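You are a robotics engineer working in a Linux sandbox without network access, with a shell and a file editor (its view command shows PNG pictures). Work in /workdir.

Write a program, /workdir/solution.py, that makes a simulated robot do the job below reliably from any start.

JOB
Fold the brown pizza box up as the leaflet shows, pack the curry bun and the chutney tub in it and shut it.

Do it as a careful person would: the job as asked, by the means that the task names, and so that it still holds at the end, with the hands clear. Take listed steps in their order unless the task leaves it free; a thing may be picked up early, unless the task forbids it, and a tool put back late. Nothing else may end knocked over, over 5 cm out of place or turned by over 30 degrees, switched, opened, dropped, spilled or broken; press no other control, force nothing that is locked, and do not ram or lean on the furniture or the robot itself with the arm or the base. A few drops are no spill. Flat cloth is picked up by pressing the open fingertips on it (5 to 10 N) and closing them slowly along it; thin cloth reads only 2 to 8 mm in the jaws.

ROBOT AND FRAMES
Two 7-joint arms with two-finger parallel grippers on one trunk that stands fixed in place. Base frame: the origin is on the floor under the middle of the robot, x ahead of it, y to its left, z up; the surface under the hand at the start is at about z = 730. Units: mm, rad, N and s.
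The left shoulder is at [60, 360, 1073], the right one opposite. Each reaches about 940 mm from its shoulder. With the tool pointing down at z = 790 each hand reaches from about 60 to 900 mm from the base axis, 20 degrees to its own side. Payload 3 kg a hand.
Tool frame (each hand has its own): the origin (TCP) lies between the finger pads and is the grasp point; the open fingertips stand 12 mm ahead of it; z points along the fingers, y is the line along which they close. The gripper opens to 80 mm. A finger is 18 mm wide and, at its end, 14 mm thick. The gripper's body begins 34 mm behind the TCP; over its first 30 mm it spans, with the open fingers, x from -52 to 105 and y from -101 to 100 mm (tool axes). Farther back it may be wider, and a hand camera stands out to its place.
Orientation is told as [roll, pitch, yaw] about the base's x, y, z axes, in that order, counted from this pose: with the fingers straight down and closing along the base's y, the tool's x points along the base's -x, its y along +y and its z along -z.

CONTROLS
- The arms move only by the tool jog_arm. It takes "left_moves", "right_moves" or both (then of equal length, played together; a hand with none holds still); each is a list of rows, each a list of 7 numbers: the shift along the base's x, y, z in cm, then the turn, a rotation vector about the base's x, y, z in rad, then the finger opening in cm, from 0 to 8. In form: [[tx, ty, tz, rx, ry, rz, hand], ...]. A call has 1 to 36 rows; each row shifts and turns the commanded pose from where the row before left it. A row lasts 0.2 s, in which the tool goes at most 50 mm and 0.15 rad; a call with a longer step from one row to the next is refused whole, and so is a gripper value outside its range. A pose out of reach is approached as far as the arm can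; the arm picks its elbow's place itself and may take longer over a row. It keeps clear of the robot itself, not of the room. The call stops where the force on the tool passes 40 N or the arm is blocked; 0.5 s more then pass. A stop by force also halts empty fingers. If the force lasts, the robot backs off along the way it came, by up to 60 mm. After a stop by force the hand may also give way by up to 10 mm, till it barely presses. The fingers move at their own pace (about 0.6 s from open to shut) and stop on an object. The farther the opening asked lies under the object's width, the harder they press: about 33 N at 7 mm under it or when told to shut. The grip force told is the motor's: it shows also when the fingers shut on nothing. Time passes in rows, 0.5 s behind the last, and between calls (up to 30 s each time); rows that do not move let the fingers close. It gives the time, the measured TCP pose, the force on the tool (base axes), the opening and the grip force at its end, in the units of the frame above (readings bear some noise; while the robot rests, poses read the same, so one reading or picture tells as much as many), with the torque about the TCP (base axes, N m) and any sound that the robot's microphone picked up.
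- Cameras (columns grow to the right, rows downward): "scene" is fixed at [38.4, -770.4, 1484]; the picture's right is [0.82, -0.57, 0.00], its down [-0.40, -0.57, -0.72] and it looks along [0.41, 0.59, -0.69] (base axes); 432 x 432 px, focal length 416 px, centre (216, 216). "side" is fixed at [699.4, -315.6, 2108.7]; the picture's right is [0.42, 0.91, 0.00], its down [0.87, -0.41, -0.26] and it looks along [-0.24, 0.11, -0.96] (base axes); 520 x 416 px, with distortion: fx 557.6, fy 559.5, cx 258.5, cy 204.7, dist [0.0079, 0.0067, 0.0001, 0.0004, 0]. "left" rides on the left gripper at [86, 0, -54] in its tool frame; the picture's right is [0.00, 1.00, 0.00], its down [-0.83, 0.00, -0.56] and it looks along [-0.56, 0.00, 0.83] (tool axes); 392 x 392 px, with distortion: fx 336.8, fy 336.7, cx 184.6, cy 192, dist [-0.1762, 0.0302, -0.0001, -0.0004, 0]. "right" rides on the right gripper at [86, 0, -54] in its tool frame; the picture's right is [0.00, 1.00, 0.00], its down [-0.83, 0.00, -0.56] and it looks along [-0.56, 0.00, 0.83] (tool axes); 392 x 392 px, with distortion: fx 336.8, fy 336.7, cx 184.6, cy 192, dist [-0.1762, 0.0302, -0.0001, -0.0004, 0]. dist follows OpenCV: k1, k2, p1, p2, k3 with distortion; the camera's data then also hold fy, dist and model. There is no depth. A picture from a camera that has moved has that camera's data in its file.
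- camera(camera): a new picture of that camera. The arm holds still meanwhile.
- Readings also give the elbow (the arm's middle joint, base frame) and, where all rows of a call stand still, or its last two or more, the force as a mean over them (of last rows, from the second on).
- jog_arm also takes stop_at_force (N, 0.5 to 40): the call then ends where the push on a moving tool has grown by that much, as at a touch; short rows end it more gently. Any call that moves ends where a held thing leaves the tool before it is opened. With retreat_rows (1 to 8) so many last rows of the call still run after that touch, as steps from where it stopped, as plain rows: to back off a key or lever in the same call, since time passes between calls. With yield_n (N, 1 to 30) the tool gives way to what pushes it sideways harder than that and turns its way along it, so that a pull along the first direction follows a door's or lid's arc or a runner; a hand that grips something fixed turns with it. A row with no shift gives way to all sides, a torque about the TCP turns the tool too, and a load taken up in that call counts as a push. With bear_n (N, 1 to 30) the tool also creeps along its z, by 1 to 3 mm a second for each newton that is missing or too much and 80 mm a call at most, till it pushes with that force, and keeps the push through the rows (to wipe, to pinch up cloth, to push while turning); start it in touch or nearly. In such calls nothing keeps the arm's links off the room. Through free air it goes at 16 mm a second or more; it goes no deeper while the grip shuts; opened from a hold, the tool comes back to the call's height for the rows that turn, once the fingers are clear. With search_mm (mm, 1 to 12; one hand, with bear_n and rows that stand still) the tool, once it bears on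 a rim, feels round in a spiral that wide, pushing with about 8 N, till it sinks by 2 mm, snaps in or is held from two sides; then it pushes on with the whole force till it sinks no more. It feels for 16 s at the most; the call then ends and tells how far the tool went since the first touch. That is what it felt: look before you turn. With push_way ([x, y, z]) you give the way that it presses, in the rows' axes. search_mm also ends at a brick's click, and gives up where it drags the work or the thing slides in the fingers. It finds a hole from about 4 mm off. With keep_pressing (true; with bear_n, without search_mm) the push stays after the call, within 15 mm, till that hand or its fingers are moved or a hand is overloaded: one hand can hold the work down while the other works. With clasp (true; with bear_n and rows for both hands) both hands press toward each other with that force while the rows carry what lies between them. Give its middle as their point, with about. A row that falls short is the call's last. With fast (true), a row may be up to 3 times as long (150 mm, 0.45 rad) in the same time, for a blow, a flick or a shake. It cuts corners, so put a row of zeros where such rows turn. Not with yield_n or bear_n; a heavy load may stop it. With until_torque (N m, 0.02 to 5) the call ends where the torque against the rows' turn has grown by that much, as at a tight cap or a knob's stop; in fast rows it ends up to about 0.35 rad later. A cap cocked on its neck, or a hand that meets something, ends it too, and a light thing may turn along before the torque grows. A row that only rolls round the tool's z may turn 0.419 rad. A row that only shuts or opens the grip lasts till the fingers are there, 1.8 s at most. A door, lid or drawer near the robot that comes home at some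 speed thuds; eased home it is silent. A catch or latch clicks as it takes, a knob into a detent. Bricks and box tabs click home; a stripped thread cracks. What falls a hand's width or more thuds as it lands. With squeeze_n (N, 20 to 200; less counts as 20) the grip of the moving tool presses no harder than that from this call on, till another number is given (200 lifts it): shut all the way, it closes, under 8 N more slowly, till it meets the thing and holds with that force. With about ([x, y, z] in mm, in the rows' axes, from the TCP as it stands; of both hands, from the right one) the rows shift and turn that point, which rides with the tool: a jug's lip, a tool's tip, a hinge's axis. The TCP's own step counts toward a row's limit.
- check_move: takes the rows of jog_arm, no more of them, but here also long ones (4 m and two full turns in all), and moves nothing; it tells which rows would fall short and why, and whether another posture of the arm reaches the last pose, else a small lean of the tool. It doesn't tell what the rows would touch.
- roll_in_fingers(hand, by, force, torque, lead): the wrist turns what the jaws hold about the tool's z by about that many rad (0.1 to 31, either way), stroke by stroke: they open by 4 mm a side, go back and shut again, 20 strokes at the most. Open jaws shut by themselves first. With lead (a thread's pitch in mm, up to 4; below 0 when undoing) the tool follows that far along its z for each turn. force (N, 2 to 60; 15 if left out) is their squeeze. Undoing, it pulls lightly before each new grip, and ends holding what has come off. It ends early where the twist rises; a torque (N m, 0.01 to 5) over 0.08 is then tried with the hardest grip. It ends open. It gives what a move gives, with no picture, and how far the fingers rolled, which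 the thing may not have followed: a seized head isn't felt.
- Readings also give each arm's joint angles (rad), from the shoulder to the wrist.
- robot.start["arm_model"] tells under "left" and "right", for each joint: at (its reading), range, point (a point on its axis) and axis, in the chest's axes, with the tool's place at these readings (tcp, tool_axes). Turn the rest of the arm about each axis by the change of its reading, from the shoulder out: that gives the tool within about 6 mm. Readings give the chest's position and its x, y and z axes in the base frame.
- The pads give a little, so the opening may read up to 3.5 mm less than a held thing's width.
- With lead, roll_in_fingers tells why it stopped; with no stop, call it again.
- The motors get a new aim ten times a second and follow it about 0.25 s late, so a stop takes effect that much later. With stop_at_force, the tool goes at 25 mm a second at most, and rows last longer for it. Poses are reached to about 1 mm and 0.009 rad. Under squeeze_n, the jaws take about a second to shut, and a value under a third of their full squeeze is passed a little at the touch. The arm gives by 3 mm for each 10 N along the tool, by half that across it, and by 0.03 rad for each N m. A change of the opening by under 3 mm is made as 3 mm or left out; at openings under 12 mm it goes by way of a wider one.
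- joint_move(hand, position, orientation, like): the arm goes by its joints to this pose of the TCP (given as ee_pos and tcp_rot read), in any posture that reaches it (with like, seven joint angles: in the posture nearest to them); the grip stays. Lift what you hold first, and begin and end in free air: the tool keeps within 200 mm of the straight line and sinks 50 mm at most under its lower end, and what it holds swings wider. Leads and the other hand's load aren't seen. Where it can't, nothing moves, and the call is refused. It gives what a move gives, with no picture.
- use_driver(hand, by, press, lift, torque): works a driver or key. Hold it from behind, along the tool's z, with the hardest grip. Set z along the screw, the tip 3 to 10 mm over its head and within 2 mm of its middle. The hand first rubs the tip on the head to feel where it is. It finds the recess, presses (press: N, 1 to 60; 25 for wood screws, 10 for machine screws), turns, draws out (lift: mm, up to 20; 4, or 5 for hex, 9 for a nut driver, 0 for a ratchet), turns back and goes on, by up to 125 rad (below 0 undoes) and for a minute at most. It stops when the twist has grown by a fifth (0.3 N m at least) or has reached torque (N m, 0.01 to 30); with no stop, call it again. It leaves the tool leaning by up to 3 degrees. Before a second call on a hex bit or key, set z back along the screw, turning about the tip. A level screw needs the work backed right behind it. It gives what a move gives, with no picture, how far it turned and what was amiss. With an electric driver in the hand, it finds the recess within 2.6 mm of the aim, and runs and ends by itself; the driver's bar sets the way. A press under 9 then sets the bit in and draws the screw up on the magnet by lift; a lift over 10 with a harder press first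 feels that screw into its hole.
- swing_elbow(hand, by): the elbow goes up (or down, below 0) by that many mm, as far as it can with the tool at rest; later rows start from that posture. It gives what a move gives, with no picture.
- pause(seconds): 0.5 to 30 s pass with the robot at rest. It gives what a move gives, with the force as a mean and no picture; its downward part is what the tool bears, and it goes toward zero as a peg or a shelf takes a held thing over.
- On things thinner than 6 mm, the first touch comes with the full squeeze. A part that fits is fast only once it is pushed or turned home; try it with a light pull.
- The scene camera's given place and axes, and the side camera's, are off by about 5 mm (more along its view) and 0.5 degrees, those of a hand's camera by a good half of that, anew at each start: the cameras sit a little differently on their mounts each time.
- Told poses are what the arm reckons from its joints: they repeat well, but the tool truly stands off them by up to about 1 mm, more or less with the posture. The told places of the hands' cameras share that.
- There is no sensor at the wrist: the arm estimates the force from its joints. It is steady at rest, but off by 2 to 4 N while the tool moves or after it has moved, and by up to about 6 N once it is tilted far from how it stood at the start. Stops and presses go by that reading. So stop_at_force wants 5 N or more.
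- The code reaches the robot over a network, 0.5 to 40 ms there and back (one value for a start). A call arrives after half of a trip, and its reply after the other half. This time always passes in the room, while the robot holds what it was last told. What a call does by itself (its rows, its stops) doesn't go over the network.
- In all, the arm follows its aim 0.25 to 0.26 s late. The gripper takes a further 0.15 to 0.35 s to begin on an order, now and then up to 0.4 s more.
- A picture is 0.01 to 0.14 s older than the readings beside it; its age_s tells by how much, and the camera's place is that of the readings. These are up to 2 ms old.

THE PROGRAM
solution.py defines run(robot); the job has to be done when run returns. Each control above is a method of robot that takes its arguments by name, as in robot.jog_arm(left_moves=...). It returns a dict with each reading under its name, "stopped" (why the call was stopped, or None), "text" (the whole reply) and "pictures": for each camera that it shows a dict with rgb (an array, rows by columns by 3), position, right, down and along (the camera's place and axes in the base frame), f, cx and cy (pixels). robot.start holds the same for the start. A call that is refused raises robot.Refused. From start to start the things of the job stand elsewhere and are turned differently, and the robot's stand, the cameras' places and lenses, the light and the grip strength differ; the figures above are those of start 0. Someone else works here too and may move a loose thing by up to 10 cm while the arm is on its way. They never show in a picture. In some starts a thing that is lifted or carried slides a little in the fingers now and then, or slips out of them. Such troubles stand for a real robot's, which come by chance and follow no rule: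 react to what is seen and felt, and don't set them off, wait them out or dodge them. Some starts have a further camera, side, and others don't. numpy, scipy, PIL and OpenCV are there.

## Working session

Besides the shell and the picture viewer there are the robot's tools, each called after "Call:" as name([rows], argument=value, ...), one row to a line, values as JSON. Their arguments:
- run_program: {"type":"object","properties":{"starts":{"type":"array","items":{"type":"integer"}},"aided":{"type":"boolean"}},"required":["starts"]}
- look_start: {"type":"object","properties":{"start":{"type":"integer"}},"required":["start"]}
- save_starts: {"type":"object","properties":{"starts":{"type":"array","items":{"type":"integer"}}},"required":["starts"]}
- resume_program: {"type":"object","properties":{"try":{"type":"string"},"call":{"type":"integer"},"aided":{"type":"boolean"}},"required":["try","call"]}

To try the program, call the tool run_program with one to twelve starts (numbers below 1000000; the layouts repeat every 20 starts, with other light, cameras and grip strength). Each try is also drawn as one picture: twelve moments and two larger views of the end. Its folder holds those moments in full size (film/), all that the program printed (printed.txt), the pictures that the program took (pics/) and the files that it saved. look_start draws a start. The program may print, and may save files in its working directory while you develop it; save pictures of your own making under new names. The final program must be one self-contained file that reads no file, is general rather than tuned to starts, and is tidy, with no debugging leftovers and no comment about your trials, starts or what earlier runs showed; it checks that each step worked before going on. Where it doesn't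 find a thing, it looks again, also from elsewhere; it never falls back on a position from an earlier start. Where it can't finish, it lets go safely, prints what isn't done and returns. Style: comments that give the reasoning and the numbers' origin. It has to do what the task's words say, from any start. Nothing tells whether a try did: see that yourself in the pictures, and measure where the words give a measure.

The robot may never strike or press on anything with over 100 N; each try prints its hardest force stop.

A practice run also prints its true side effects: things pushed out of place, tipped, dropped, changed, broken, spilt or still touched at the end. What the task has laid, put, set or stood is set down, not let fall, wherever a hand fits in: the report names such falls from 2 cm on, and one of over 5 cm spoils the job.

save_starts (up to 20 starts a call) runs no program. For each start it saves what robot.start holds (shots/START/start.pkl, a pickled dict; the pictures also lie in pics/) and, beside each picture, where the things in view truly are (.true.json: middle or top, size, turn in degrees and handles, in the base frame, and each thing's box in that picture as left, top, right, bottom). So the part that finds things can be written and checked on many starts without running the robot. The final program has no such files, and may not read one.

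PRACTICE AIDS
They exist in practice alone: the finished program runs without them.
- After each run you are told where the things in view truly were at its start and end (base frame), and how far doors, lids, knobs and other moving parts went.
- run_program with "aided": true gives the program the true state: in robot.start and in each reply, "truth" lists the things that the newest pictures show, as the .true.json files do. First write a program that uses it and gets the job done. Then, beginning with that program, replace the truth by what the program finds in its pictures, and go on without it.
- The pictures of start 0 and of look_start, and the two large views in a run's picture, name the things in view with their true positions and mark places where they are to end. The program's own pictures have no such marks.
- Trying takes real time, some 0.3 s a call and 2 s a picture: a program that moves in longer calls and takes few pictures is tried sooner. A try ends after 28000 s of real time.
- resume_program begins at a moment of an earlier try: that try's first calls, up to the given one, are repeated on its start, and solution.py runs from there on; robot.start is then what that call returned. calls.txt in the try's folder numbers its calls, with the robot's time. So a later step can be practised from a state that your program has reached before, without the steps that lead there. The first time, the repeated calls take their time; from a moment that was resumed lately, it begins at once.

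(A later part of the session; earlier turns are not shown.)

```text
truly, at the end (base frame, mm): brown pizza box middle [430.0, -173.0, 732.0], turned -180.0 degrees; curry bun middle [603.0, 105.0, 757.0], turned 141.0 degrees; brown pizza box inside top [430.0, -175.0, 733.0], turned -180.0 degrees; chutney tub middle [672.0, 191.0, 756.0], turned 141.0 degrees; brown pizza box inner wall middle [430.0, -16.0, 757.0], turned to 18.2 degrees (shut 90.0, open 0.0); brown pizza box wall top middle [430.0, -36.0, 743.0], turned to 2.4 degrees (shut 90.0, open 0.0); brown pizza box lid middle [431.0, -394.0, 731.0], turned to 0.2 degrees (shut 90.0, open 0.0); brown pizza box front wall middle [430.0, -60.0, 737.0], turned to 14.6 degrees (shut 90.0, open 0.0); brown pizza box right front ear middle [354.0, -66.0, 759.0], turned to 46.2 degrees (shut 90.0, open 0.0); brown pizza box left front ear middle [505.0, -66.0, 758.0], turned to 46.3 degrees (shut 90.0, open 0.0); brown pizza box left lid wing middle [529.0, -397.0, 732.0], turned to 0.0 degrees (shut 90.0, open 0.0); brown pizza box back wall middle [430.0, -286.0, 732.0], turned to -0.2 degrees (shut 90.0, open 0.0); brown pizza box right lid wing middle [332.0, -397.0, 732.0], turned to 0.0 degrees (shut 90.0, open 0.0); brown pizza box left back ear middle [502.0, -268.0, 760.0], turned to 73.0 degrees (shut 90.0, open 0.0); brown pizza box lid flap middle [431.0, -498.0, 732.0], turned to 0.0 degrees (shut 90.0, open 0.0); brown pizza box right back ear middle [357.0, -269.0, 760.0], turned to 70.9 degrees (shut 90.0, open 0.0)
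truly, parts that move: brown pizza box left back ear turns from 90 (shut) to 0 (open) degrees: 0 at the start, 0 to 145.9 on the way, 73 at the end; brown pizza box left lid wing turns from 90 (shut) to 0 (open) degrees: 0 at the start, 0 to 0 on the way, 0 at the end; brown pizza box left side turns from 90 (shut) to 0 (open) degrees: 0 at the start, 0 to 119.4 on the way, 70.5 at the end; brown pizza box back wall turns from 90 (shut) to 0 (open) degrees: -0 at the start, -0.4 to 0.5 on the way, -0.2 at the end; brown pizza box lid turns from 90 (shut) to 0 (open) degrees: 0 at the start, -0.5 to 0.3 on the way, 0.2 at the end; brown pizza box right back ear turns from 90 (shut) to 0 (open) degrees: 0 at the start, 0 to 149.8 on the way, 70.9 at the end; brown pizza box left front ear turns from 90 (shut) to 0 (open) degrees: -0 at the start, -0 to 102.2 on the way, 46.3 at the end; brown pizza box lid flap turns from 90 (shut) to 0 (open) degrees: 0 at the start, 0 to 0 on the way, 0 at the end
Could not lock the inner wall: the wall has sprung open
Could not lock the inner wall: the wall has sprung open
Could not lock the inner wall: the wall has sprung open
Could not lock the inner wall: the wall has sprung open
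Not done: lock the inner wall; set the back ears; bring the lid within reach; fold the near wing; fold the far wing; fold the flap; raise back wall and lid; pack the curry bun; pack the chutney tub; shut the box

start 67: the program ran to its end; ended at 734 s after 388 calls; force stops 0; side effects: none; picture: runs/095_start67/film.png
truly, at the start (base frame, mm): brown pizza box middle [524.0, -155.0, 731.0], turned 179.0 degrees; curry bun middle [511.0, 248.0, 757.0], turned 77.0 degrees; brown pizza box inside top [524.0, -157.0, 733.0], turned 179.0 degrees; chutney tub middle [618.0, 224.0, 756.0], turned 77.0 degrees; serving board middle [550.0, 239.0, 736.0], turned 77.0 degrees; brown pizza box inner wall middle [526.0, 8.0, 731.0], turned to 0.0 degrees (shut 90.0, open 0.0); brown pizza box wall top middle [526.0, -17.0, 731.0], turned to 0.0 degrees (shut 90.0, open 0.0); brown pizza box front wall middle [526.0, -42.0, 731.0], turned to -0.0 degrees (shut 90.0, open 0.0); brown pizza box back wall middle [522.0, -268.0, 731.0], turned to -0.0 degrees (shut 90.0, open 0.0); brown pizza box right front ear middle [418.0, -38.0, 731.0], turned to -0.0 degrees (shut 90.0, open 0.0); brown pizza box left front ear middle [634.0, -41.0, 731.0], turned to -0.0 degrees (shut 90.0, open 0.0); brown pizza box right back ear middle [414.0, -266.0, 731.0], turned to 0.0 degrees (shut 90.0, open 0.0); pizza box leaflet middle [757.0, -209.0, 863.0], turned -92.0 degrees; brown pizza box left back ear middle [630.0, -269.0, 731.0], turned to 0.0 degrees (shut 90.0, open 0.0); brown pizza box lid middle [521.0, -376.0, 731.0], turned to 0.0 degrees (shut 90.0, open 0.0); brown pizza box right side middle [416.0, -153.0, 731.0], turned to 0.0 degrees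 (shut 90.0, open 0.0)
truly, at the end (base frame, mm): brown pizza box middle [441.0, -79.0, 731.0], turned -178.0 degrees; curry bun middle [417.0, -86.0, 748.0], turned 2.0 degrees; brown pizza box inside top [441.0, -81.0, 733.0], turned -178.0 degrees; chutney tub middle [481.0, -84.0, 747.0], turned 80.0 degrees; brown pizza box wall top middle [438.0, 9.0, 775.0], turned to 80.4 degrees (shut 90.0, open 0.0); brown pizza box front wall middle [438.0, 13.0, 753.0], turned to 89.4 degrees (shut 90.0, open 0.0); brown pizza box lid flap middle [438.0, 1.0, 758.0], turned to 87.4 degrees (shut 90.0, open 0.0); brown pizza box inner wall middle [438.0, 6.0, 754.0], turned to 98.6 degrees (shut 90.0, open 0.0); brown pizza box back wall middle [444.0, -172.0, 753.0], turned to 87.6 degrees (shut 90.0, open 0.0); brown pizza box right front ear middle [378.0, 7.0, 753.0], turned to 89.5 degrees (shut 90.0, open 0.0); brown pizza box left front ear middle [498.0, 11.0, 753.0], turned to 89.5 degrees (shut 90.0, open 0.0); brown pizza box left back ear middle [506.0, -165.0, 753.0], turned to 90.3 degrees (shut 90.0, open 0.0); brown pizza box right back ear middle [381.0, -169.0, 753.0], turned to 90.4 degrees (shut 90.0, open 0.0); brown pizza box lid middle [441.0, -86.0, 775.0], turned to 92.1 degrees (shut 90.0, open 0.0); brown pizza box left lid wing middle [523.0, -80.0, 758.0], turned to 90.2 degrees (shut 90.0, open 0.0); brown pizza box right lid wing middle [360.0, -85.0, 758.0], turned to 94.8 degrees (shut 90.0, open 0.0)
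truly, parts that move: brown pizza box inner wall turns from 90 (shut) to 0 (open) degrees: 0 at the start, 0 to 108 on the way, 98.6 at the end; brown pizza box wall top turns from 90 (shut) to 0 (open) degrees: 0 at the start, -1.1 to 97.1 on the way, 80.4 at the end; brown pizza box front wall turns from 90 (shut) to 0 (open) degrees: -0 at the start, -0.1 to 96.1 on the way, 89.4 at the end; brown pizza box back wall turns from 90 (shut) to 0 (open) degrees: -0 at the start, -0.2 to 90.9 on the way, 87.6 at the end; brown pizza box right front ear turns from 90 (shut) to 0 (open) degrees: -0 at the start, -0 to 121.4 on the way, 89.5 at the end; brown pizza box left front ear turns from 90 (shut) to 0 (open) degrees: -0 at the start, -0 to 115 on the way, 89.5 at the end; brown pizza box right back ear turns from 90 (shut) to 0 (open) degrees: 0 at the start, 0 to 164.8 on the way, 90.4 at the end; brown pizza box left back ear turns from 90 (shut) to 0 (open) degrees: 0 at the start, 0 to 161.5 on the way, 90.3 at the end
The box is folded, packed and shut.

start 75: the program ran to its end; ended at 589 s after 332 calls; force stops 0; side effects: none; picture: runs/095_start75/film.png
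truly, at the start (base frame, mm): brown pizza box middle [417.0, -200.0, 731.0], turned -174.0 degrees; curry bun middle [332.0, 136.0, 757.0], turned 101.0 degrees; brown pizza box inside top [417.0, -202.0, 733.0], turned -174.0 degrees; chutney tub middle [440.0, 156.0, 756.0], turned 101.0 degrees; pizza box leaflet middle [673.0, -322.0, 863.0], turned -95.0 degrees; brown pizza box left back ear middle [536.0, -301.0, 731.0], turned to 0.0 degrees (shut 90.0, open 0.0); brown pizza box back wall middle [429.0, -313.0, 731.0], turned to -0.0 degrees (shut 90.0, open 0.0); brown pizza box left lid wing middle [539.0, -413.0, 731.0], turned to 0.0 degrees (shut 90.0, open 0.0); brown pizza box lid middle [440.0, -421.0, 731.0], turned to 0.0 degrees (shut 90.0, open 0.0); brown pizza box left side middle [525.0, -189.0, 731.0], turned to 0.0 degrees (shut 90.0, open 0.0); brown pizza box right back ear middle [322.0, -324.0, 731.0], turned to 0.0 degrees (shut 90.0, open 0.0); serving board middle [372.0, 144.0, 736.0], turned 101.0 degrees; brown pizza box right lid wing middle [343.0, -434.0, 731.0], turned to 0.0 degrees (shut 90.0, open 0.0); lunch jar leaflet middle [927.0, -30.0, 863.0], turned -90.0 degrees; brown pizza box lid flap middle [451.0, -523.0, 731.0], turned to 0.0 degrees (shut 90.0, open 0.0); brown pizza box left front ear middle [512.0, -74.0, 731.0], turned to -0.0 degrees (shut 90.0, open 0.0)
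truly, at the end (base frame, mm): brown pizza box middle [394.0, -127.0, 732.0], turned -178.0 degrees; curry bun middle [332.0, 136.0, 757.0], turned 101.0 degrees; brown pizza box inside top [394.0, -129.0, 733.0], turned -178.0 degrees; chutney tub middle [440.0, 156.0, 756.0], turned 101.0 degrees; brown pizza box inner wall middle [389.0, 26.0, 762.0], turned to 29.8 degrees (shut 90.0, open 0.0); brown pizza box wall top middle [390.0, 9.0, 745.0], turned to 4.0 degrees (shut 90.0, open 0.0); brown pizza box lid middle [401.0, -348.0, 731.0], turned to 0.2 degrees (shut 90.0, open 0.0); brown pizza box front wall middle [391.0, -15.0, 738.0], turned to 16.4 degrees (shut 90.0, open 0.0); brown pizza box left front ear middle [466.0, -19.0, 759.0], turned to 50.2 degrees (shut 90.0, open 0.0); brown pizza box right front ear middle [316.0, -23.0, 759.0], turned to 48.4 degrees (shut 90.0, open 0.0); serving board middle [372.0, 144.0, 736.0], turned 101.0 degrees; brown pizza box back wall middle [397.0, -240.0, 732.0], turned to -0.2 degrees (shut 90.0, open 0.0); brown pizza box left lid wing middle [499.0, -348.0, 732.0], turned to 0.1 degrees (shut 90.0, open 0.0); brown pizza box right lid wing middle [302.0, -354.0, 732.0], turned to 0.1 degrees (shut 90.0, open 0.0); brown pizza box right back ear middle [325.0, -225.0, 760.0], turned to 72.2 degrees (shut 90.0, open 0.0); brown pizza box left back ear middle [470.0, -220.0, 760.0], turned to 72.4 degrees (shut 90.0, open 0.0)
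truly, parts that move: brown pizza box left back ear turns from 90 (shut) to 0 (open) degrees: 0 at the start, 0 to 149.1 on the way, 72.4 at the end; brown pizza box back wall turns from 90 (shut) to 0 (open) degrees: -0 at the start, -0.4 to 0.4 on the way, -0.2 at the end; brown pizza box left lid wing turns from 90 (shut) to 0 (open) degrees: 0 at the start, 0 to 0.1 on the way, 0.1 at the end; brown pizza box lid turns from 90 (shut) to 0 (open) degrees: 0 at the start, -0.5 to 0.2 on the way, 0.2 at the end; brown pizza box left side turns from 90 (shut) to 0 (open) degrees: 0 at the start, 0 to 115.8 on the way, 68.3 at the end; brown pizza box right back ear turns from 90 (shut) to 0 (open) degrees: 0 at the start, 0 to 148.2 on the way, 72.2 at the end; brown pizza box right lid wing turns from 90 (shut) to 0 (open) degrees: 0 at the start, 0 to 0.1 on the way, 0.1 at the end; brown pizza box lid flap turns from 90 (shut) to 0 (open) degrees: 0 at the start, 0 to 0 on the way, 0 at the end
Could not lock the inner wall: the wall has sprung open
Could not lock the inner wall: the wall has sprung open
Could not lock the inner wall: the wall has sprung open
Could not lock the inner wall: the wall has sprung open
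Not done: lock the inner wall; set the back ears; bring the lid within reach; fold the near wing; fold the far wing; fold the flap; raise back wall and lid; pack the curry bun; pack the chutney tub; shut the box

start 98: the program ran to its end; ended at 810 s after 434 calls; force stops 2, the hardest at 40 N; side effects: none; picture: runs/095_start98/film.png
truly, at the start (base frame, mm): brown pizza box middle [423.0, 33.0, 732.0], turned -178.0 degrees; curry bun middle [452.0, 290.0, 757.0], turned 120.0 degrees; brown pizza box inside top [423.0, 31.0, 733.0], turned -178.0 degrees; chutney tub middle [547.0, 345.0, 757.0], turned 120.0 degrees; serving board middle [487.0, 310.0, 736.0], turned 120.0 degrees; pizza box leaflet middle [665.0, -154.0, 863.0], turned -92.0 degrees; brown pizza box inner wall middle [417.0, 195.0, 731.0], turned to -0.0 degrees (shut 90.0, open 0.0); brown pizza box left side middle [531.0, 37.0, 731.0], turned to 0.0 degrees (shut 90.0, open 0.0); brown pizza box left back ear middle [535.0, -76.0, 731.0], turned to 0.0 degrees (shut 90.0, open 0.0); brown pizza box wall top middle [418.0, 171.0, 732.0], turned to -0.0 degrees (shut 90.0, open 0.0); teal t-shirt middle [471.0, 690.0, 752.0], its own corners (two of the hem, then the upper outer ends) [[421.0, 667.0, 733.0], [475.0, 696.0, 732.0], [504.0, 628.0, 731.0], [428.0, 805.0, 731.0]], the middle of its top edge [517.0, 725.0, 732.0], 22% lying open; brown pizza box front wall middle [419.0, 146.0, 732.0], turned to 0.0 degrees (shut 90.0, open 0.0); brown pizza box left front ear middle [526.0, 152.0, 732.0], turned to -0.0 degrees (shut 90.0, open 0.0); brown pizza box right front ear middle [311.0, 144.0, 732.0], turned to -0.0 degrees (shut 90.0, open 0.0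); brown pizza box back wall middle [427.0, -81.0, 731.0], turned to 0.0 degrees (shut 90.0, open 0.0); brown pizza box left lid wing middle [530.0, -187.0, 731.0], turned to 0.0 degrees (shut 90.0, open 0.0)
truly, at the end (base frame, mm): brown pizza box middle [407.0, -28.0, 731.0], turned -180.0 degrees; curry bun middle [383.0, -32.0, 748.0], turned 0.0 degrees; brown pizza box inside top [407.0, -30.0, 733.0], turned -180.0 degrees; chutney tub middle [449.0, -34.0, 747.0], turned 124.0 degrees; brown pizza box wall top middle [407.0, 61.0, 775.0], turned to 79.7 degrees (shut 90.0, open 0.0); brown pizza box front wall middle [407.0, 64.0, 753.0], turned to 89.4 degrees (shut 90.0, open 0.0); brown pizza box inner wall middle [407.0, 57.0, 755.0], turned to 99.2 degrees (shut 90.0, open 0.0); brown pizza box lid flap middle [407.0, 53.0, 757.0], turned to 87.4 degrees (shut 90.0, open 0.0); brown pizza box back wall middle [407.0, -120.0, 753.0], turned to 87.8 degrees (shut 90.0, open 0.0); brown pizza box right front ear middle [347.0, 60.0, 753.0], turned to 89.5 degrees (shut 90.0, open 0.0); brown pizza box left front ear middle [466.0, 61.0, 753.0], turned to 89.5 degrees (shut 90.0, open 0.0); brown pizza box right back ear middle [345.0, -116.0, 753.0], turned to 90.0 degrees (shut 90.0, open 0.0); brown pizza box left back ear middle [470.0, -115.0, 753.0], turned to 90.8 degrees (shut 90.0, open 0.0); brown pizza box lid middle [407.0, -34.0, 774.0], turned to 92.2 degrees (shut 90.0, open 0.0); brown pizza box right lid wing middle [327.0, -32.0, 758.0], turned to 97.7 degrees (shut 90.0, open 0.0); brown pizza box left lid wing middle [489.0, -31.0, 758.0], turned to 89.9 degrees (shut 90.0, open 0.0)
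truly, parts that move: brown pizza box inner wall turns from 90 (shut) to 0 (open) degrees: -0 at the start, -0.1 to 108.9 on the way, 99.2 at the end; brown pizza box left side turns from 90 (shut) to 0 (open) degrees: 0 at the start, 0 to 119.2 on the way, 89 at the end; brown pizza box left back ear turns from 90 (shut) to 0 (open) degrees: 0 at the start, 0 to 163.4 on the way, 90.8 at the end; brown pizza box wall top turns from 90 (shut) to 0 (open) degrees: -0 at the start, -2 to 97.1 on the way, 79.7 at the end; brown pizza box front wall turns from 90 (shut) to 0 (open) degrees: 0 at the start, -0.1 to 95.6 on the way, 89.4 at the end; brown pizza box left front ear turns from 90 (shut) to 0 (open) degrees: -0 at the start, -0 to 113.3 on the way, 89.5 at the end; brown pizza box right front ear turns from 90 (shut) to 0 (open) degrees: -0 at the start, -0 to 118.7 on the way, 89.5 at the end; brown pizza box back wall turns from 90 (shut) to 0 (open) degrees: 0 at the start, -0.4 to 90.9 on the way, 87.8 at the end
Could not fold the far side up: stopped in row 5 (right hand): the force on the tool passed its limit at 40 N (the readings are from after the stop); the commanded pose is now the measured one
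Could not fold the far side up: stopped in row 7 (right hand): the force on the tool passed its limit at 40 N (the readings are from after the stop); the commanded pose is now the measured one
The box is folded, packed and shut.

start 41: the program ran to its end; ended at 764 s after 401 calls; force stops 0; side effects: none; picture: runs/095_start41/film.png
truly, at the start (base frame, mm): brown pizza box middle [466.0, -11.0, 731.0], turned 147.0 degrees; curry bun middle [594.0, 300.0, 757.0], turned -68.0 degrees; brown pizza box inside top [465.0, -12.0, 733.0], turned 147.0 degrees; chutney tub middle [492.0, 258.0, 756.0], turned -68.0 degrees; pizza box leaflet middle [742.0, -170.0, 863.0], turned -90.0 degrees; brown pizza box left side middle [557.0, -69.0, 731.0], turned to 0.0 degrees (shut 90.0, open 0.0); serving board middle [557.0, 285.0, 736.0], turned -68.0 degrees; brown pizza box left back ear middle [496.0, -164.0, 731.0], turned to 0.0 degrees (shut 90.0, open 0.0); brown pizza box back wall middle [405.0, -106.0, 731.0], turned to -0.0 degrees (shut 90.0, open 0.0); brown pizza box left front ear middle [619.0, 28.0, 731.0], turned to -0.0 degrees (shut 90.0, open 0.0); brown pizza box left lid wing middle [427.0, -253.0, 731.0], turned to 0.0 degrees (shut 90.0, open 0.0); brown pizza box lid middle [346.0, -197.0, 731.0], turned to -0.0 degrees (shut 90.0, open 0.0); brown pizza box front wall middle [528.0, 84.0, 731.0], turned to -0.0 degrees (shut 90.0, open 0.0); brown pizza box right front ear middle [438.0, 145.0, 731.0], turned to -0.0 degrees (shut 90.0, open 0.0); brown pizza box inner wall middle [554.0, 126.0, 731.0], turned to 0.0 degrees (shut 90.0, open 0.0); brown pizza box wall top middle [541.0, 105.0, 731.0], turned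 to -0.0 degrees (shut 90.0, open 0.0)
truly, at the end (base frame, mm): brown pizza box middle [437.0, -41.0, 731.0], turned -179.0 degrees; curry bun middle [412.0, -46.0, 748.0], turned -178.0 degrees; brown pizza box inside top [437.0, -43.0, 733.0], turned -179.0 degrees; chutney tub middle [478.0, -47.0, 747.0], turned -66.0 degrees; brown pizza box wall top middle [435.0, 47.0, 775.0], turned to 80.1 degrees (shut 90.0, open 0.0); brown pizza box front wall middle [435.0, 50.0, 753.0], turned to 89.4 degrees (shut 90.0, open 0.0); brown pizza box inner wall middle [435.0, 43.0, 755.0], turned to 98.8 degrees (shut 90.0, open 0.0); brown pizza box lid flap middle [435.0, 39.0, 757.0], turned to 87.3 degrees (shut 90.0, open 0.0); brown pizza box back wall middle [439.0, -134.0, 753.0], turned to 87.8 degrees (shut 90.0, open 0.0); brown pizza box left front ear middle [494.0, 49.0, 753.0], turned to 89.5 degrees (shut 90.0, open 0.0); brown pizza box right front ear middle [375.0, 46.0, 753.0], turned to 89.5 degrees (shut 90.0, open 0.0); brown pizza box right back ear middle [377.0, -131.0, 753.0], turned to 90.5 degrees (shut 90.0, open 0.0); brown pizza box left back ear middle [502.0, -128.0, 753.0], turned to 90.7 degrees (shut 90.0, open 0.0); brown pizza box lid middle [437.0, -48.0, 774.0], turned to 92.4 degrees (shut 90.0, open 0.0); brown pizza box right lid wing middle [357.0, -47.0, 758.0], turned to 97.0 degrees (shut 90.0, open 0.0); brown pizza box left lid wing middle [519.0, -43.0, 758.0], turned to 90.0 degrees (shut 90.0, open 0.0)
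truly, parts that move: brown pizza box left side turns from 90 (shut) to 0 (open) degrees: 0 at the start, 0 to 119.1 on the way, 89.1 at the end; brown pizza box left back ear turns from 90 (shut) to 0 (open) degrees: 0 at the start, 0 to 161.9 on the way, 90.7 at the end; brown pizza box back wall turns from 90 (shut) to 0 (open) degrees: -0 at the start, -0.4 to 90.8 on the way, 87.8 at the end; brown pizza box left front ear turns from 90 (shut) to 0 (open) degrees: -0 at the start, -0 to 111.5 on the way, 89.5 at the end; brown pizza box left lid wing turns from 90 (shut) to 0 (open) degrees: 0 at the start, 0 to 158.3 on the way, 90 at the end; brown pizza box lid turns from 90 (shut) to 0 (open) degrees: -0 at the start, -0.9 to 92.4 on the way, 92.4 at the end; brown pizza box front wall turns from 90 (shut) to 0 (open) degrees: -0 at the start, -0.1 to 95.5 on the way, 89.4 at the end; brown pizza box right front ear turns from 90 (shut) to 0 (open) degrees: -0 at the start, -0 to 118.1 on the way, 89.5 at the end
Could not fold the far wing: left hand out of reach, approached as far as the arm can: row 7 (row 7: the arm would meet the other arm; short by 5.0 mm and 0.0 rad)
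A hand could not draw back: right hand out of reach, approached as far as the arm can: row 1 (row 1: the arm would meet the other arm; short by 15.0 mm and 0.0 rad)
A hand could not draw back: right hand out of reach, approached as far as the arm can: row 1 (row 1: the arm would meet the other arm; short by 12.0 mm and 0.0 rad)
The box is folded, packed and shut.

start 42: the program ran to its end; ended at 720 s after 383 calls; force stops 0; side effects: none; picture: runs/095_start42/film.png
truly, at the start (base frame, mm): brown pizza box middle [469.0, -206.0, 731.0], turned -170.0 degrees; curry bun middle [438.0, 183.0, 757.0], turned 120.0 degrees; brown pizza box inside top [469.0, -208.0, 733.0], turned -170.0 degrees; chutney tub middle [532.0, 239.0, 756.0], turned 120.0 degrees; brown pizza box back wall middle [488.0, -318.0, 731.0], turned to -0.0 degrees (shut 90.0, open 0.0); brown pizza box right side middle [362.0, -224.0, 731.0], turned to 0.0 degrees (shut 90.0, open 0.0); brown pizza box right back ear middle [382.0, -335.0, 731.0], turned to 0.0 degrees (shut 90.0, open 0.0); brown pizza box left side middle [576.0, -188.0, 731.0], turned to 0.0 degrees (shut 90.0, open 0.0); brown pizza box front wall middle [450.0, -94.0, 731.0], turned to -0.0 degrees (shut 90.0, open 0.0); brown pizza box left back ear middle [594.0, -299.0, 731.0], turned to 0.0 degrees (shut 90.0, open 0.0); brown pizza box right front ear middle [343.0, -110.0, 731.0], turned to -0.0 degrees (shut 90.0, open 0.0); brown pizza box wall top middle [446.0, -70.0, 731.0], turned to -0.0 degrees (shut 90.0, open 0.0); serving board middle [472.0, 203.0, 736.0], turned 120.0 degrees; brown pizza box lid middle [506.0, -424.0, 731.0], turned to 0.0 degrees (shut 90.0, open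 0.0); brown pizza box inner wall middle [442.0, -46.0, 731.0], turned to 0.0 degrees (shut 90.0, open 0.0); brown pizza box left front ear middle [556.0, -74.0, 731.0], turned to -0.0 degrees (shut 90.0, open 0.0)
truly, at the end (base frame, mm): brown pizza box middle [442.0, -70.0, 731.0], turned -179.0 degrees; curry bun middle [418.0, -74.0, 748.0], turned 1.0 degrees; brown pizza box inside top [442.0, -72.0, 733.0], turned -179.0 degrees; chutney tub middle [480.0, -76.0, 747.0], turned 122.0 degrees; brown pizza box wall top middle [441.0, 18.0, 775.0], turned to 80.8 degrees (shut 90.0, open 0.0); brown pizza box front wall middle [441.0, 22.0, 753.0], turned to 89.4 degrees (shut 90.0, open 0.0); brown pizza box inner wall middle [441.0, 15.0, 754.0], turned to 98.2 degrees (shut 90.0, open 0.0); brown pizza box lid flap middle [441.0, 11.0, 756.0], turned to 87.9 degrees (shut 90.0, open 0.0); brown pizza box back wall middle [443.0, -162.0, 753.0], turned to 88.6 degrees (shut 90.0, open 0.0); brown pizza box left front ear middle [501.0, 19.0, 753.0], turned to 89.5 degrees (shut 90.0, open 0.0); brown pizza box right front ear middle [382.0, 18.0, 753.0], turned to 89.5 degrees (shut 90.0, open 0.0); brown pizza box left back ear middle [506.0, -156.0, 753.0], turned to 95.1 degrees (shut 90.0, open 0.0); brown pizza box right back ear middle [381.0, -157.0, 753.0], turned to 95.3 degrees (shut 90.0, open 0.0); brown pizza box lid middle [442.0, -76.0, 774.0], turned to 92.0 degrees (shut 90.0, open 0.0); serving board middle [472.0, 203.0, 736.0], turned 121.0 degrees; brown pizza box left lid wing middle [524.0, -73.0, 757.0], turned to 90.3 degrees (shut 90.0, open 0.0)
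truly, parts that move: brown pizza box back wall turns from 90 (shut) to 0 (open) degrees: -0 at the start, -0.3 to 90.8 on the way, 88.6 at the end; brown pizza box right side turns from 90 (shut) to 0 (open) degrees: 0 at the start, 0 to 118.1 on the way, 89.1 at the end; brown pizza box right back ear turns from 90 (shut) to 0 (open) degrees: 0 at the start, 0 to 162.7 on the way, 95.3 at the end; brown pizza box left side turns from 90 (shut) to 0 (open) degrees: 0 at the start, 0 to 116.6 on the way, 89.1 at the end; brown pizza box front wall turns from 90 (shut) to 0 (open) degrees: -0 at the start, -0.1 to 96 on the way, 89.4 at the end; brown pizza box left back ear turns from 90 (shut) to 0 (open) degrees: 0 at the start, 0 to 162.4 on the way, 95.1 at the end; brown pizza box right front ear turns from 90 (shut) to 0 (open) degrees: -0 at the start, -0 to 116.9 on the way, 89.5 at the end; brown pizza box wall top turns from 90 (shut) to 0 (open) degrees: -0 at the start, -1.5 to 97.2 on the way, 80.8 at the end
The box is folded, packed and shut.

start 46: the program ran to its end; ended at 811 s after 423 calls; force stops 0; side effects: none; picture: runs/095_start46/film.png
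truly, at the start (base frame, mm): brown pizza box middle [565.0, -227.0, 731.0], turned 141.0 degrees; curry bun middle [608.0, 188.0, 757.0], turned 1.0 degrees; brown pizza box inside top [564.0, -229.0, 733.0], turned 141.0 degrees; chutney tub middle [610.0, 78.0, 756.0], turned 1.0 degrees; brown pizza box right back ear middle [411.0, -248.0, 731.0], turned to 0.0 degrees (shut 90.0, open 0.0); brown pizza box back wall middle [495.0, -316.0, 731.0], turned to -0.0 degrees (shut 90.0, open 0.0); brown pizza box right lid wing middle [349.0, -341.0, 731.0], turned to 0.0 degrees (shut 90.0, open 0.0); brown pizza box lid middle [428.0, -400.0, 731.0], turned to -0.0 degrees (shut 90.0, open 0.0); brown pizza box right side middle [481.0, -160.0, 731.0], turned to 0.0 degrees (shut 90.0, open 0.0); brown pizza box left back ear middle [580.0, -383.0, 731.0], turned to 0.0 degrees (shut 90.0, open 0.0); brown pizza box left lid wing middle [503.0, -464.0, 731.0], turned to 0.0 degrees (shut 90.0, open 0.0); brown pizza box lid flap middle [363.0, -481.0, 731.0], turned to 0.0 degrees (shut 90.0, open 0.0); serving board middle [609.0, 148.0, 736.0], turned 1.0 degrees; brown pizza box left side middle [650.0, -295.0, 731.0], turned to 0.0 degrees (shut 90.0, open 0.0); brown pizza box right front ear middle [553.0, -70.0, 731.0], turned to 0.0 degrees (shut 90.0, open 0.0); brown pizza box front wall middle [636.0, -139.0, 731.0], turned to -0.0 degrees (shut 90.0, open 0.0)
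truly, at the end (base frame, mm): brown pizza box middle [483.0, -50.0, 731.0], turned 179.0 degrees; curry bun middle [459.0, -57.0, 748.0], turned -1.0 degrees; brown pizza box inside top [483.0, -52.0, 733.0], turned 179.0 degrees; chutney tub middle [523.0, -56.0, 747.0], turned -1.0 degrees; brown pizza box wall top middle [485.0, 38.0, 775.0], turned to 81.0 degrees (shut 90.0, open 0.0); brown pizza box front wall middle [485.0, 42.0, 753.0], turned to 89.4 degrees (shut 90.0, open 0.0); brown pizza box lid flap middle [485.0, 31.0, 758.0], turned to 90.1 degrees (shut 90.0, open 0.0); brown pizza box inner wall middle [485.0, 34.0, 754.0], turned to 98.0 degrees (shut 90.0, open 0.0); brown pizza box back wall middle [481.0, -142.0, 753.0], turned to 89.9 degrees (shut 90.0, open 0.0); brown pizza box right front ear middle [425.0, 39.0, 753.0], turned to 89.5 degrees (shut 90.0, open 0.0); brown pizza box left front ear middle [545.0, 37.0, 753.0], turned to 89.5 degrees (shut 90.0, open 0.0); brown pizza box left back ear middle [544.0, -139.0, 753.0], turned to 91.5 degrees (shut 90.0, open 0.0); brown pizza box right back ear middle [419.0, -136.0, 753.0], turned to 91.7 degrees (shut 90.0, open 0.0); brown pizza box lid middle [483.0, -55.0, 775.0], turned to 90.0 degrees (shut 90.0, open 0.0); serving board middle [609.0, 151.0, 736.0], turned 0.0 degrees; brown pizza box right lid wing middle [403.0, -51.0, 758.0], turned to 96.5 degrees (shut 90.0, open 0.0)
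truly, parts that move: brown pizza box right back ear turns from 90 (shut) to 0 (open) degrees: 0 at the start, 0 to 162.7 on the way, 91.7 at the end; brown pizza box back wall turns from 90 (shut) to 0 (open) degrees: -0 at the start, -0.2 to 90.8 on the way, 89.9 at the end; brown pizza box right lid wing turns from 90 (shut) to 0 (open) degrees: 0 at the start, -0.1 to 161.1 on the way, 96.5 at the end; brown pizza box lid turns from 90 (shut) to 0 (open) degrees: -0 at the start, -1.1 to 90 on the way, 90 at the end; brown pizza box right side turns from 90 (shut) to 0 (open) degrees: 0 at the start, 0 to 114.6 on the way, 88.9 at the end; brown pizza box left back ear turns from 90 (shut) to 0 (open) degrees: 0 at the start, 0 to 160.9 on the way, 91.5 at the end; brown pizza box left lid wing turns from 90 (shut) to 0 (open) degrees: 0 at the start, 0 to 159.5 on the way, 89.8 at the end; brown pizza box lid flap turns from 90 (shut) to 0 (open) degrees: 0 at the start, 0 to 136.6 on the way, 90.1 at the end
Could not lock the inner wall: the two walls do not come together
The box is folded, packed and shut.

start 48: the program ran to its end; ended at 731 s after 383 calls; force stops 0; side effects: none; picture: runs/095_start48/film.png
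truly, at the start (base frame, mm): brown pizza box middle [419.0, -156.0, 731.0], turned 172.0 degrees; curry bun middle [442.0, 110.0, 757.0], turned 104.0 degrees; brown pizza box inside top [419.0, -158.0, 733.0], turned 172.0 degrees; chutney tub middle [549.0, 136.0, 756.0], turned 104.0 degrees; brown pizza box left back ear middle [510.0, -283.0, 731.0], turned to 0.0 degrees (shut 90.0, open 0.0); pizza box leaflet middle [738.0, -152.0, 863.0], turned -84.0 degrees; serving board middle [481.0, 120.0, 736.0], turned 104.0 degrees; brown pizza box left lid wing middle [485.0, -392.0, 731.0], turned to 0.0 degrees (shut 90.0, open 0.0); brown pizza box left side middle [526.0, -172.0, 731.0], turned to -0.0 degrees (shut 90.0, open 0.0); brown pizza box back wall middle [403.0, -269.0, 731.0], turned to 0.0 degrees (shut 90.0, open 0.0); brown pizza box lid middle [388.0, -375.0, 731.0], turned to 0.0 degrees (shut 90.0, open 0.0); brown pizza box inner wall middle [442.0, 5.0, 731.0], turned to 0.0 degrees (shut 90.0, open 0.0); brown pizza box wall top middle [439.0, -20.0, 731.0], turned to 0.0 degrees (shut 90.0, open 0.0); brown pizza box left front ear middle [542.0, -57.0, 732.0], turned to -0.0 degrees (shut 90.0, open 0.0); brown pizza box lid flap middle [374.0, -478.0, 731.0], turned to 0.0 degrees (shut 90.0, open 0.0); brown pizza box front wall middle [435.0, -44.0, 731.0], turned to -0.0 degrees (shut 90.0, open 0.0)
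truly, at the end (base frame, mm): brown pizza box middle [422.0, -99.0, 731.0], turned -179.0 degrees; curry bun middle [399.0, -104.0, 748.0], turned 0.0 degrees; brown pizza box inside top [422.0, -101.0, 733.0], turned -179.0 degrees; chutney tub middle [461.0, -105.0, 747.0], turned 103.0 degrees; brown pizza box wall top middle [421.0, -11.0, 775.0], turned to 79.6 degrees (shut 90.0, open 0.0); brown pizza box front wall middle [421.0, -8.0, 753.0], turned to 89.4 degrees (shut 90.0, open 0.0); brown pizza box lid flap middle [421.0, -19.0, 759.0], turned to 87.6 degrees (shut 90.0, open 0.0); brown pizza box inner wall middle [421.0, -15.0, 755.0], turned to 99.3 degrees (shut 90.0, open 0.0); brown pizza box back wall middle [423.0, -192.0, 753.0], turned to 87.5 degrees (shut 90.0, open 0.0); brown pizza box left front ear middle [481.0, -10.0, 753.0], turned to 89.5 degrees (shut 90.0, open 0.0); brown pizza box right front ear middle [361.0, -12.0, 753.0], turned to 89.5 degrees (shut 90.0, open 0.0); brown pizza box right back ear middle [360.0, -188.0, 753.0], turned to 90.3 degrees (shut 90.0, open 0.0); brown pizza box left back ear middle [485.0, -187.0, 753.0], turned to 90.5 degrees (shut 90.0, open 0.0); serving board middle [481.0, 120.0, 736.0], turned 103.0 degrees; brown pizza box lid middle [422.0, -106.0, 776.0], turned to 91.9 degrees (shut 90.0, open 0.0); brown pizza box right lid wing middle [341.0, -104.0, 759.0], turned to 94.6 degrees (shut 90.0, open 0.0)
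truly, parts that move: brown pizza box left back ear turns from 90 (shut) to 0 (open) degrees: 0 at the start, 0 to 161.1 on the way, 90.5 at the end; brown pizza box left lid wing turns from 90 (shut) to 0 (open) degrees: 0 at the start, 0 to 157.4 on the way, 89.9 at the end; brown pizza box left side turns from 90 (shut) to 0 (open) degrees: -0 at the start, -0 to 118.3 on the way, 88.9 at the end; brown pizza box back wall turns from 90 (shut) to 0 (open) degrees: 0 at the start, -0.2 to 90.8 on the way, 87.5 at the end; brown pizza box lid turns from 90 (shut) to 0 (open) degrees: 0 at the start, -1 to 91.9 on the way, 91.9 at the end; brown pizza box inner wall turns from 90 (shut) to 0 (open) degrees: 0 at the start, 0 to 108.2 on the way, 99.3 at the end; brown pizza box wall top turns from 90 (shut) to 0 (open) degrees: 0 at the start, -0.4 to 97.3 on the way, 79.6 at the end; brown pizza box left front ear turns from 90 (shut) to 0 (open) degrees: -0 at the start, -0 to 106.3 on the way, 89.5 at the end
The box is folded, packed and shut.

start 54: the program ran to its end; ended at 546 s after 303 calls; force stops 1, the hardest at 42 N; side effects: none; picture: runs/095_start54/film.png
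truly, at the start (base frame, mm): brown pizza box middle [469.0, -190.0, 732.0], turned -165.0 degrees; curry bun middle [456.0, 122.0, 757.0], turned 43.0 degrees; brown pizza box inside top [469.0, -191.0, 733.0], turned -165.0 degrees; chutney tub middle [532.0, 42.0, 757.0], turned 43.0 degrees; pizza box leaflet middle [748.0, -197.0, 863.0], turned -91.0 degrees; brown pizza box left back ear middle [602.0, -270.0, 731.0], turned to 0.0 degrees (shut 90.0, open 0.0); brown pizza box back wall middle [498.0, -299.0, 732.0], turned to 0.0 degrees (shut 90.0, open 0.0); brown pizza box left lid wing middle [623.0, -380.0, 731.0], turned to 0.0 degrees (shut 90.0, open 0.0); brown pizza box lid middle [527.0, -403.0, 732.0], turned to 0.0 degrees (shut 90.0, open 0.0); serving board middle [484.0, 93.0, 736.0], turned 43.0 degrees; brown pizza box left side middle [573.0, -161.0, 732.0], turned to 0.0 degrees (shut 90.0, open 0.0); brown pizza box right back ear middle [394.0, -327.0, 732.0], turned to 0.0 degrees (shut 90.0, open 0.0); brown pizza box right lid wing middle [433.0, -432.0, 732.0], turned to 0.0 degrees (shut 90.0, open 0.0); brown pizza box lid flap middle [554.0, -503.0, 732.0], turned to 0.0 degrees (shut 90.0, open 0.0); brown pizza box right side middle [364.0, -218.0, 732.0], turned to -0.0 degrees (shut 90.0, open 0.0); brown pizza box left front ear middle [542.0, -50.0, 732.0], turned to -0.0 degrees (shut 90.0, open 0.0)
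truly, at the end (base frame, mm): brown pizza box middle [441.0, -331.0, 732.0], turned -178.0 degrees; curry bun middle [459.0, 122.0, 757.0], turned 45.0 degrees; brown pizza box inside top [441.0, -332.0, 733.0], turned -178.0 degrees; chutney tub middle [537.0, 45.0, 756.0], turned 45.0 degrees; brown pizza box lid middle [447.0, -552.0, 731.0], turned to 0.3 degrees (shut 90.0, open 0.0); brown pizza box wall top middle [437.0, -193.0, 739.0], turned to 16.9 degrees (shut 90.0, open 0.0); brown pizza box inner wall middle [438.0, -211.0, 744.0], turned to 144.4 degrees (shut 90.0, open 0.0); brown pizza box front wall middle [438.0, -218.0, 734.0], turned to 7.7 degrees (shut 90.0, open 0.0); brown pizza box back wall middle [444.0, -444.0, 732.0], turned to -0.4 degrees (shut 90.0, open 0.0); brown pizza box right front ear middle [362.0, -235.0, 763.0], turned to 69.4 degrees (shut 90.0, open 0.0); brown pizza box left front ear middle [509.0, -236.0, 762.0], turned to 79.7 degrees (shut 90.0, open 0.0); brown pizza box right back ear middle [365.0, -430.0, 762.0], turned to 69.1 degrees (shut 90.0, open 0.0); brown pizza box left back ear middle [517.0, -423.0, 761.0], turned to 74.4 degrees (shut 90.0, open 0.0); brown pizza box right lid wing middle [349.0, -557.0, 732.0], turned to 0.1 degrees (shut 90.0, open 0.0); brown pizza box left lid wing middle [546.0, -552.0, 732.0], turned to 0.1 degrees (shut 90.0, open 0.0); brown pizza box lid flap middle [450.0, -655.0, 732.0], turned to 0.0 degrees (shut 90.0, open 0.0)
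truly, parts that move: brown pizza box left back ear turns from 90 (shut) to 0 (open) degrees: 0 at the start, 0 to 149.7 on the way, 74.4 at the end; brown pizza box back wall turns from 90 (shut) to 0 (open) degrees: 0 at the start, -0.5 to 0.6 on the way, -0.4 at the end; brown pizza box left lid wing turns from 90 (shut) to 0 (open) degrees: 0 at the start, 0 to 0.2 on the way, 0.1 at the end; brown pizza box lid turns from 90 (shut) to 0 (open) degrees: 0 at the start, -0.5 to 0.3 on the way, 0.3 at the end; brown pizza box left side turns from 90 (shut) to 0 (open) degrees: 0 at the start, 0 to 113.6 on the way, 66.9 at the end; brown pizza box right back ear turns from 90 (shut) to 0 (open) degrees: 0 at the start, 0 to 150.2 on the way, 69.1 at the end; brown pizza box right lid wing turns from 90 (shut) to 0 (open) degrees: 0 at the start, 0 to 0.1 on the way, 0.1 at the end; brown pizza box lid flap turns from 90 (shut) to 0 (open) degrees: 0 at the start, 0 to 0 on the way, 0 at the end
Could not lock the inner wall: stopped in row 10 (left hand): the force on the tool passed its limit at 42 N (the readings are from after the stop); the commanded pose is now the measured one
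Could not lock the inner wall: the wall has sprung open
Could not lock the inner wall: the wall has sprung open
Could not lock the inner wall: the wall has sprung open
Not done: lock the inner wall; set the back ears; bring the lid within reach; fold the near wing; fold the far wing; fold the flap; raise back wall and lid; pack the curry bun; pack the chutney tub; shut the box

start 60: the program ran to its end; ended at 707 s after 366 calls; force stops 0; side effects: none; picture: runs/095_start60/film.png
truly, at the start (base frame, mm): brown pizza box middle [393.0, -231.0, 731.0], turned -177.0 degrees; curry bun middle [467.0, 179.0, 757.0], turned 24.0 degrees; brown pizza box inside top [393.0, -233.0, 733.0], turned -177.0 degrees; chutney tub middle [511.0, 78.0, 756.0], turned 24.0 degrees; serving board middle [483.0, 142.0, 736.0], turned 24.0 degrees; brown pizza box left back ear middle [507.0, -338.0, 731.0], turned to 0.0 degrees (shut 90.0, open 0.0); brown pizza box back wall middle [399.0, -344.0, 731.0], turned to -0.0 degrees (shut 90.0, open 0.0); pizza box leaflet middle [713.0, -348.0, 863.0], turned -89.0 degrees; brown pizza box left side middle [501.0, -226.0, 731.0], turned to 0.0 degrees (shut 90.0, open 0.0); brown pizza box left lid wing middle [503.0, -450.0, 731.0], turned to 0.0 degrees (shut 90.0, open 0.0); brown pizza box lid middle [405.0, -452.0, 731.0], turned to 0.0 degrees (shut 90.0, open 0.0); brown pizza box right back ear middle [291.0, -350.0, 731.0], turned to 0.0 degrees (shut 90.0, open 0.0); brown pizza box left front ear middle [494.0, -110.0, 731.0], turned to -0.0 degrees (shut 90.0, open 0.0); brown pizza box right side middle [285.0, -237.0, 731.0], turned to 0.0 degrees (shut 90.0, open 0.0); brown pizza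 box right lid wing middle [307.0, -461.0, 731.0], turned to 0.0 degrees (shut 90.0, open 0.0); brown pizza box front wall middle [387.0, -118.0, 731.0], turned to -0.0 degrees (shut 90.0, open 0.0)
truly, at the end (base frame, mm): brown pizza box middle [394.0, -120.0, 731.0], turned -180.0 degrees; curry bun middle [370.0, -124.0, 748.0], turned 1.0 degrees; brown pizza box inside top [394.0, -122.0, 733.0], turned -180.0 degrees; chutney tub middle [433.0, -127.0, 747.0], turned 24.0 degrees; brown pizza box wall top middle [393.0, -32.0, 775.0], turned to 79.4 degrees (shut 90.0, open 0.0); brown pizza box front wall middle [393.0, -29.0, 753.0], turned to 89.4 degrees (shut 90.0, open 0.0); brown pizza box inner wall middle [393.0, -36.0, 755.0], turned to 99.5 degrees (shut 90.0, open 0.0); brown pizza box lid flap middle [393.0, -40.0, 755.0], turned to 87.5 degrees (shut 90.0, open 0.0); brown pizza box back wall middle [394.0, -213.0, 753.0], turned to 88.4 degrees (shut 90.0, open 0.0); brown pizza box left front ear middle [453.0, -32.0, 753.0], turned to 89.5 degrees (shut 90.0, open 0.0); brown pizza box right front ear middle [333.0, -32.0, 753.0], turned to 89.5 degrees (shut 90.0, open 0.0); brown pizza box left back ear middle [457.0, -207.0, 753.0], turned to 91.7 degrees (shut 90.0, open 0.0); brown pizza box right back ear middle [332.0, -209.0, 753.0], turned to 91.1 degrees (shut 90.0, open 0.0); brown pizza box lid middle [394.0, -127.0, 773.0], turned to 92.4 degrees (shut 90.0, open 0.0); serving board middle [483.0, 142.0, 736.0], turned 24.0 degrees; brown pizza box left lid wing middle [476.0, -123.0, 757.0], turned to 90.3 degrees (shut 90.0, open 0.0)
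truly, parts that move: brown pizza box left back ear turns from 90 (shut) to 0 (open) degrees: 0 at the start, 0 to 162.5 on the way, 91.7 at the end; brown pizza box back wall turns from 90 (shut) to 0 (open) degrees: -0 at the start, -0.4 to 90.8 on the way, 88.4 at the end; brown pizza box left side turns from 90 (shut) to 0 (open) degrees: 0 at the start, 0 to 115.4 on the way, 89.2 at the end; brown pizza box left lid wing turns from 90 (shut) to 0 (open) degrees: 0 at the start, 0 to 157 on the way, 90.3 at the end; brown pizza box lid turns from 90 (shut) to 0 (open) degrees: 0 at the start, -1.1 to 92.4 on the way, 92.4 at the end; brown pizza box right back ear turns from 90 (shut) to 0 (open) degrees: 0 at the start, 0 to 163.4 on the way, 91.1 at the end; brown pizza box left front ear turns from 90 (shut) to 0 (open) degrees: -0 at the start, -0 to 114.2 on the way, 89.5 at the end; brown pizza box right side turns from 90 (shut) to 0 (open) degrees: 0 at the start, 0 to 116.7 on the way, 89.1 at the end
The box is folded, packed and shut.
```

```bash
cd /workdir; for s in 64 75 54; do echo "--- $s"; ./lg 095_start$s . 210 | sed -n '/== fold the front wall/,$p' | sed -E 's/ R\([-0-9. ]+\) F\([-0-9 ]+\)//' | grep -vE "press|descend|rise|hold " | head -24; done
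```

```text
--- 64
== fold the front wall up t=214 elbows [array([ 264.,  309., 1323.]), array([ 252., -547., 1260.])]
[117] drag_up L(-28.0 184.0 2.1) F(-0 3 4)
[118] drag_up L(-28.4 176.6 2.1) F(-2 13 7)
[119] drag_up L(-28.2 175.6 1.9) F(-3 18 8)
[120] drag_up L(-27.7 175.0 2.0) F(-2 20 9)
[121] drag_up L(-29.2 154.5 33.7) F(0 1 -1) iw=5
[122] drag_up L(-29.1 187.5 37.7) F(2 1 -1)
[124] look_from L(-0.8 170.8 169.9) F(1 1 -1)
    fit 0.96 0.3s err(-3.0 -0.6 -0.2) Lbe 80/74 wt 2/-0
[127] drag_up L(-28.3 183.5 2.4) F(1 1 4) iw=2
[128] drag_up L(-28.0 177.3 2.4) F(-3 18 8)
[129] drag_up L(-28.0 177.0 2.3) F(-2 20 9)
[130] drag_up L(-27.9 176.8 2.3) F(-2 22 9)
[131] drag_up L(-27.6 158.3 34.9) F(1 8 3) wt=15 iw=44
[132] drag_up L(-28.1 187.5 37.6) F(1 -1 -1) wt=2 iw=18
[134] look_from L(-0.0 170.5 171.1) F(0 0 -1)
    fit 0.91 0.3s err(-2.3 -0.3 -0.2) Lbe 80/74 wt 15/2 iw 0/18
[137] bend L(0.6 76.5 72.5) F(1 4 0) Ls=62 Rs=61 Lfe=102 Rfe=103 fw=94 wt=9 iw=31
[138] bend L(0.8 179.5 121.6) F(1 1 -0) Lfe=60 Rfe=60 fw=43 wt=3 iw=19
[139] look_from L(0.2 170.7 169.6) F(2 1 -1)
    fit 0.81 0.5s err(-2.8 1.4 -0.2) Lfe 49/60 Rfe 49/60 Lbe 80/74 fw 42/43 wt 14/3 iw 0/19
== lock the inner wall t=254 elbows [array([ 250.,  328., 1337.]), array([ 252., -548., 1259.])]
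[141] release
[143] pinch_side
--- 75
== fold the front wall up t=242 elbows [array([ 222.,  334., 1355.]), array([ 269., -522., 1264.])]
[141] drag_up L(-27.9 183.5 2.4) F(-1 0 6)
[142] drag_up L(-27.0 175.5 2.2) F(-3 13 9)
[143] drag_up L(-26.9 174.7 2.4) F(-3 18 10)
[144] drag_up L(-26.7 174.4 2.4) F(-3 19 11)
[145] drag_up L(-27.6 154.5 33.6) F(1 1 -0) iw=3 box<390 -163 731 1/0>
[146] drag_up L(-28.0 187.7 37.7) F(1 -0 0)
[148] look_from L(0.5 170.4 169.6) F(1 -1 -1)
    fit 0.97 0.3s err(0.5 -1.5 0.4) Rbe 91/75 wt 2/2
[151] drag_up L(-28.1 183.9 2.3) F(-2 5 8)
[152] drag_up L(-27.6 177.2 2.5) F(-2 17 14)
[153] drag_up L(-27.5 176.8 2.5) F(-4 21 16)
[154] drag_up L(-27.5 176.7 2.4) F(-4 21 16)
[155] drag_up L(-26.9 157.7 35.2) F(1 8 5) wt=18 iw=41
[156] drag_up L(-28.3 187.9 37.3) F(1 -1 0) wt=4 iw=16
[158] look_from L(-0.7 169.7 171.0) F(0 -1 -2)
    fit 0.97 0.3s err(0.9 -0.7 0.4) Rbe 91/75 wt 16/4 iw 0/16
[161] bend L(0.2 76.1 72.4) F(1 0 2) Ls=61 Rs=62 Lfe=104 Rfe=104 fw=94 wt=11 iw=27
[162] bend L(0.2 179.0 121.2) F(0 -1 2) Lfe=60 Rfe=61 fw=43 wt=5 iw=17
[163] look_from L(0.3 170.0 169.5) F(-0 -1 3)
    fit 0.66 0.5s err(0.2 -1.4 0.6) Lfe 51/60 Rfe 50/61 Rbe 91/75 fw 40/43 wt 16/5 iw 0/17
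== lock the inner wall t=283 elbows [array([ 191.,  342., 1372.]), array([ 269., -523., 1264.])]
[165] release box<390 -161 731 1/0>
[167] pinch_side
--- 54
== fold the front wall up t=218 elbows [array([ 278.,  288., 1306.]), array([ 235., -558., 1265.])]
[119] drag_up L(-29.1 183.2 2.6) F(-2 3 8)
[120] drag_up L(-29.4 173.9 2.5) F(-4 9 10)
[121] drag_up L(-29.3 172.9 2.7) F(-5 19 13)
[122] drag_up L(-29.2 172.7 2.6) F(-5 18 12)
[123] drag_up L(-28.9 154.0 33.1) F(1 1 1) iw=3
[124] drag_up L(-29.6 187.4 36.6) F(-0 -1 1)
[126] look_from L(-0.1 169.9 170.5) F(-1 1 1)
    fit 0.93 0.3s err(-0.8 2.8 0.3) wt 1/2
[129] drag_up L(-28.7 183.5 2.5) F(-1 1 7) iw=0
[130] drag_up L(-28.7 174.0 2.8) F(-3 13 11)
[131] drag_up L(-28.7 173.6 2.7) F(-4 17 12)
[132] drag_up L(-28.5 173.5 2.7) F(-5 21 14)
[133] drag_up L(-27.9 157.6 35.4) F(-1 14 8) wt=18 iw=34 box<438 -251 731 1/0>
[134] drag_up L(-29.0 187.4 37.4) F(-1 1 0) wt=4 iw=12
[136] look_from L(-0.6 169.8 171.0) F(-2 1 1)
    fit 0.97 0.3s err(-2.2 2.1 0.1) wt 13/4 iw 0/12
[139] bend L(0.7 75.8 72.5) F(-0 3 4) Ls=59 Rs=62 Lfe=104 Rfe=103 fw=94 wt=12 iw=23
[140] bend L(0.7 179.4 121.7) F(-1 1 1) Lfe=58 Rfe=60 fw=43 wt=5 iw=13
[141] look_from L(-0.1 170.1 169.3) F(-0 0 -0)
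    fit 0.78 0.5s err(-2.1 3.7 0.2) Lfe 50/58 Rfe 46/60 fw 44/43 iw 0/13
== lock the inner wall t=260 elbows [array([ 267.,  311., 1320.]), array([ 235., -558., 1265.])]
[143] release
[145] pinch_side
```

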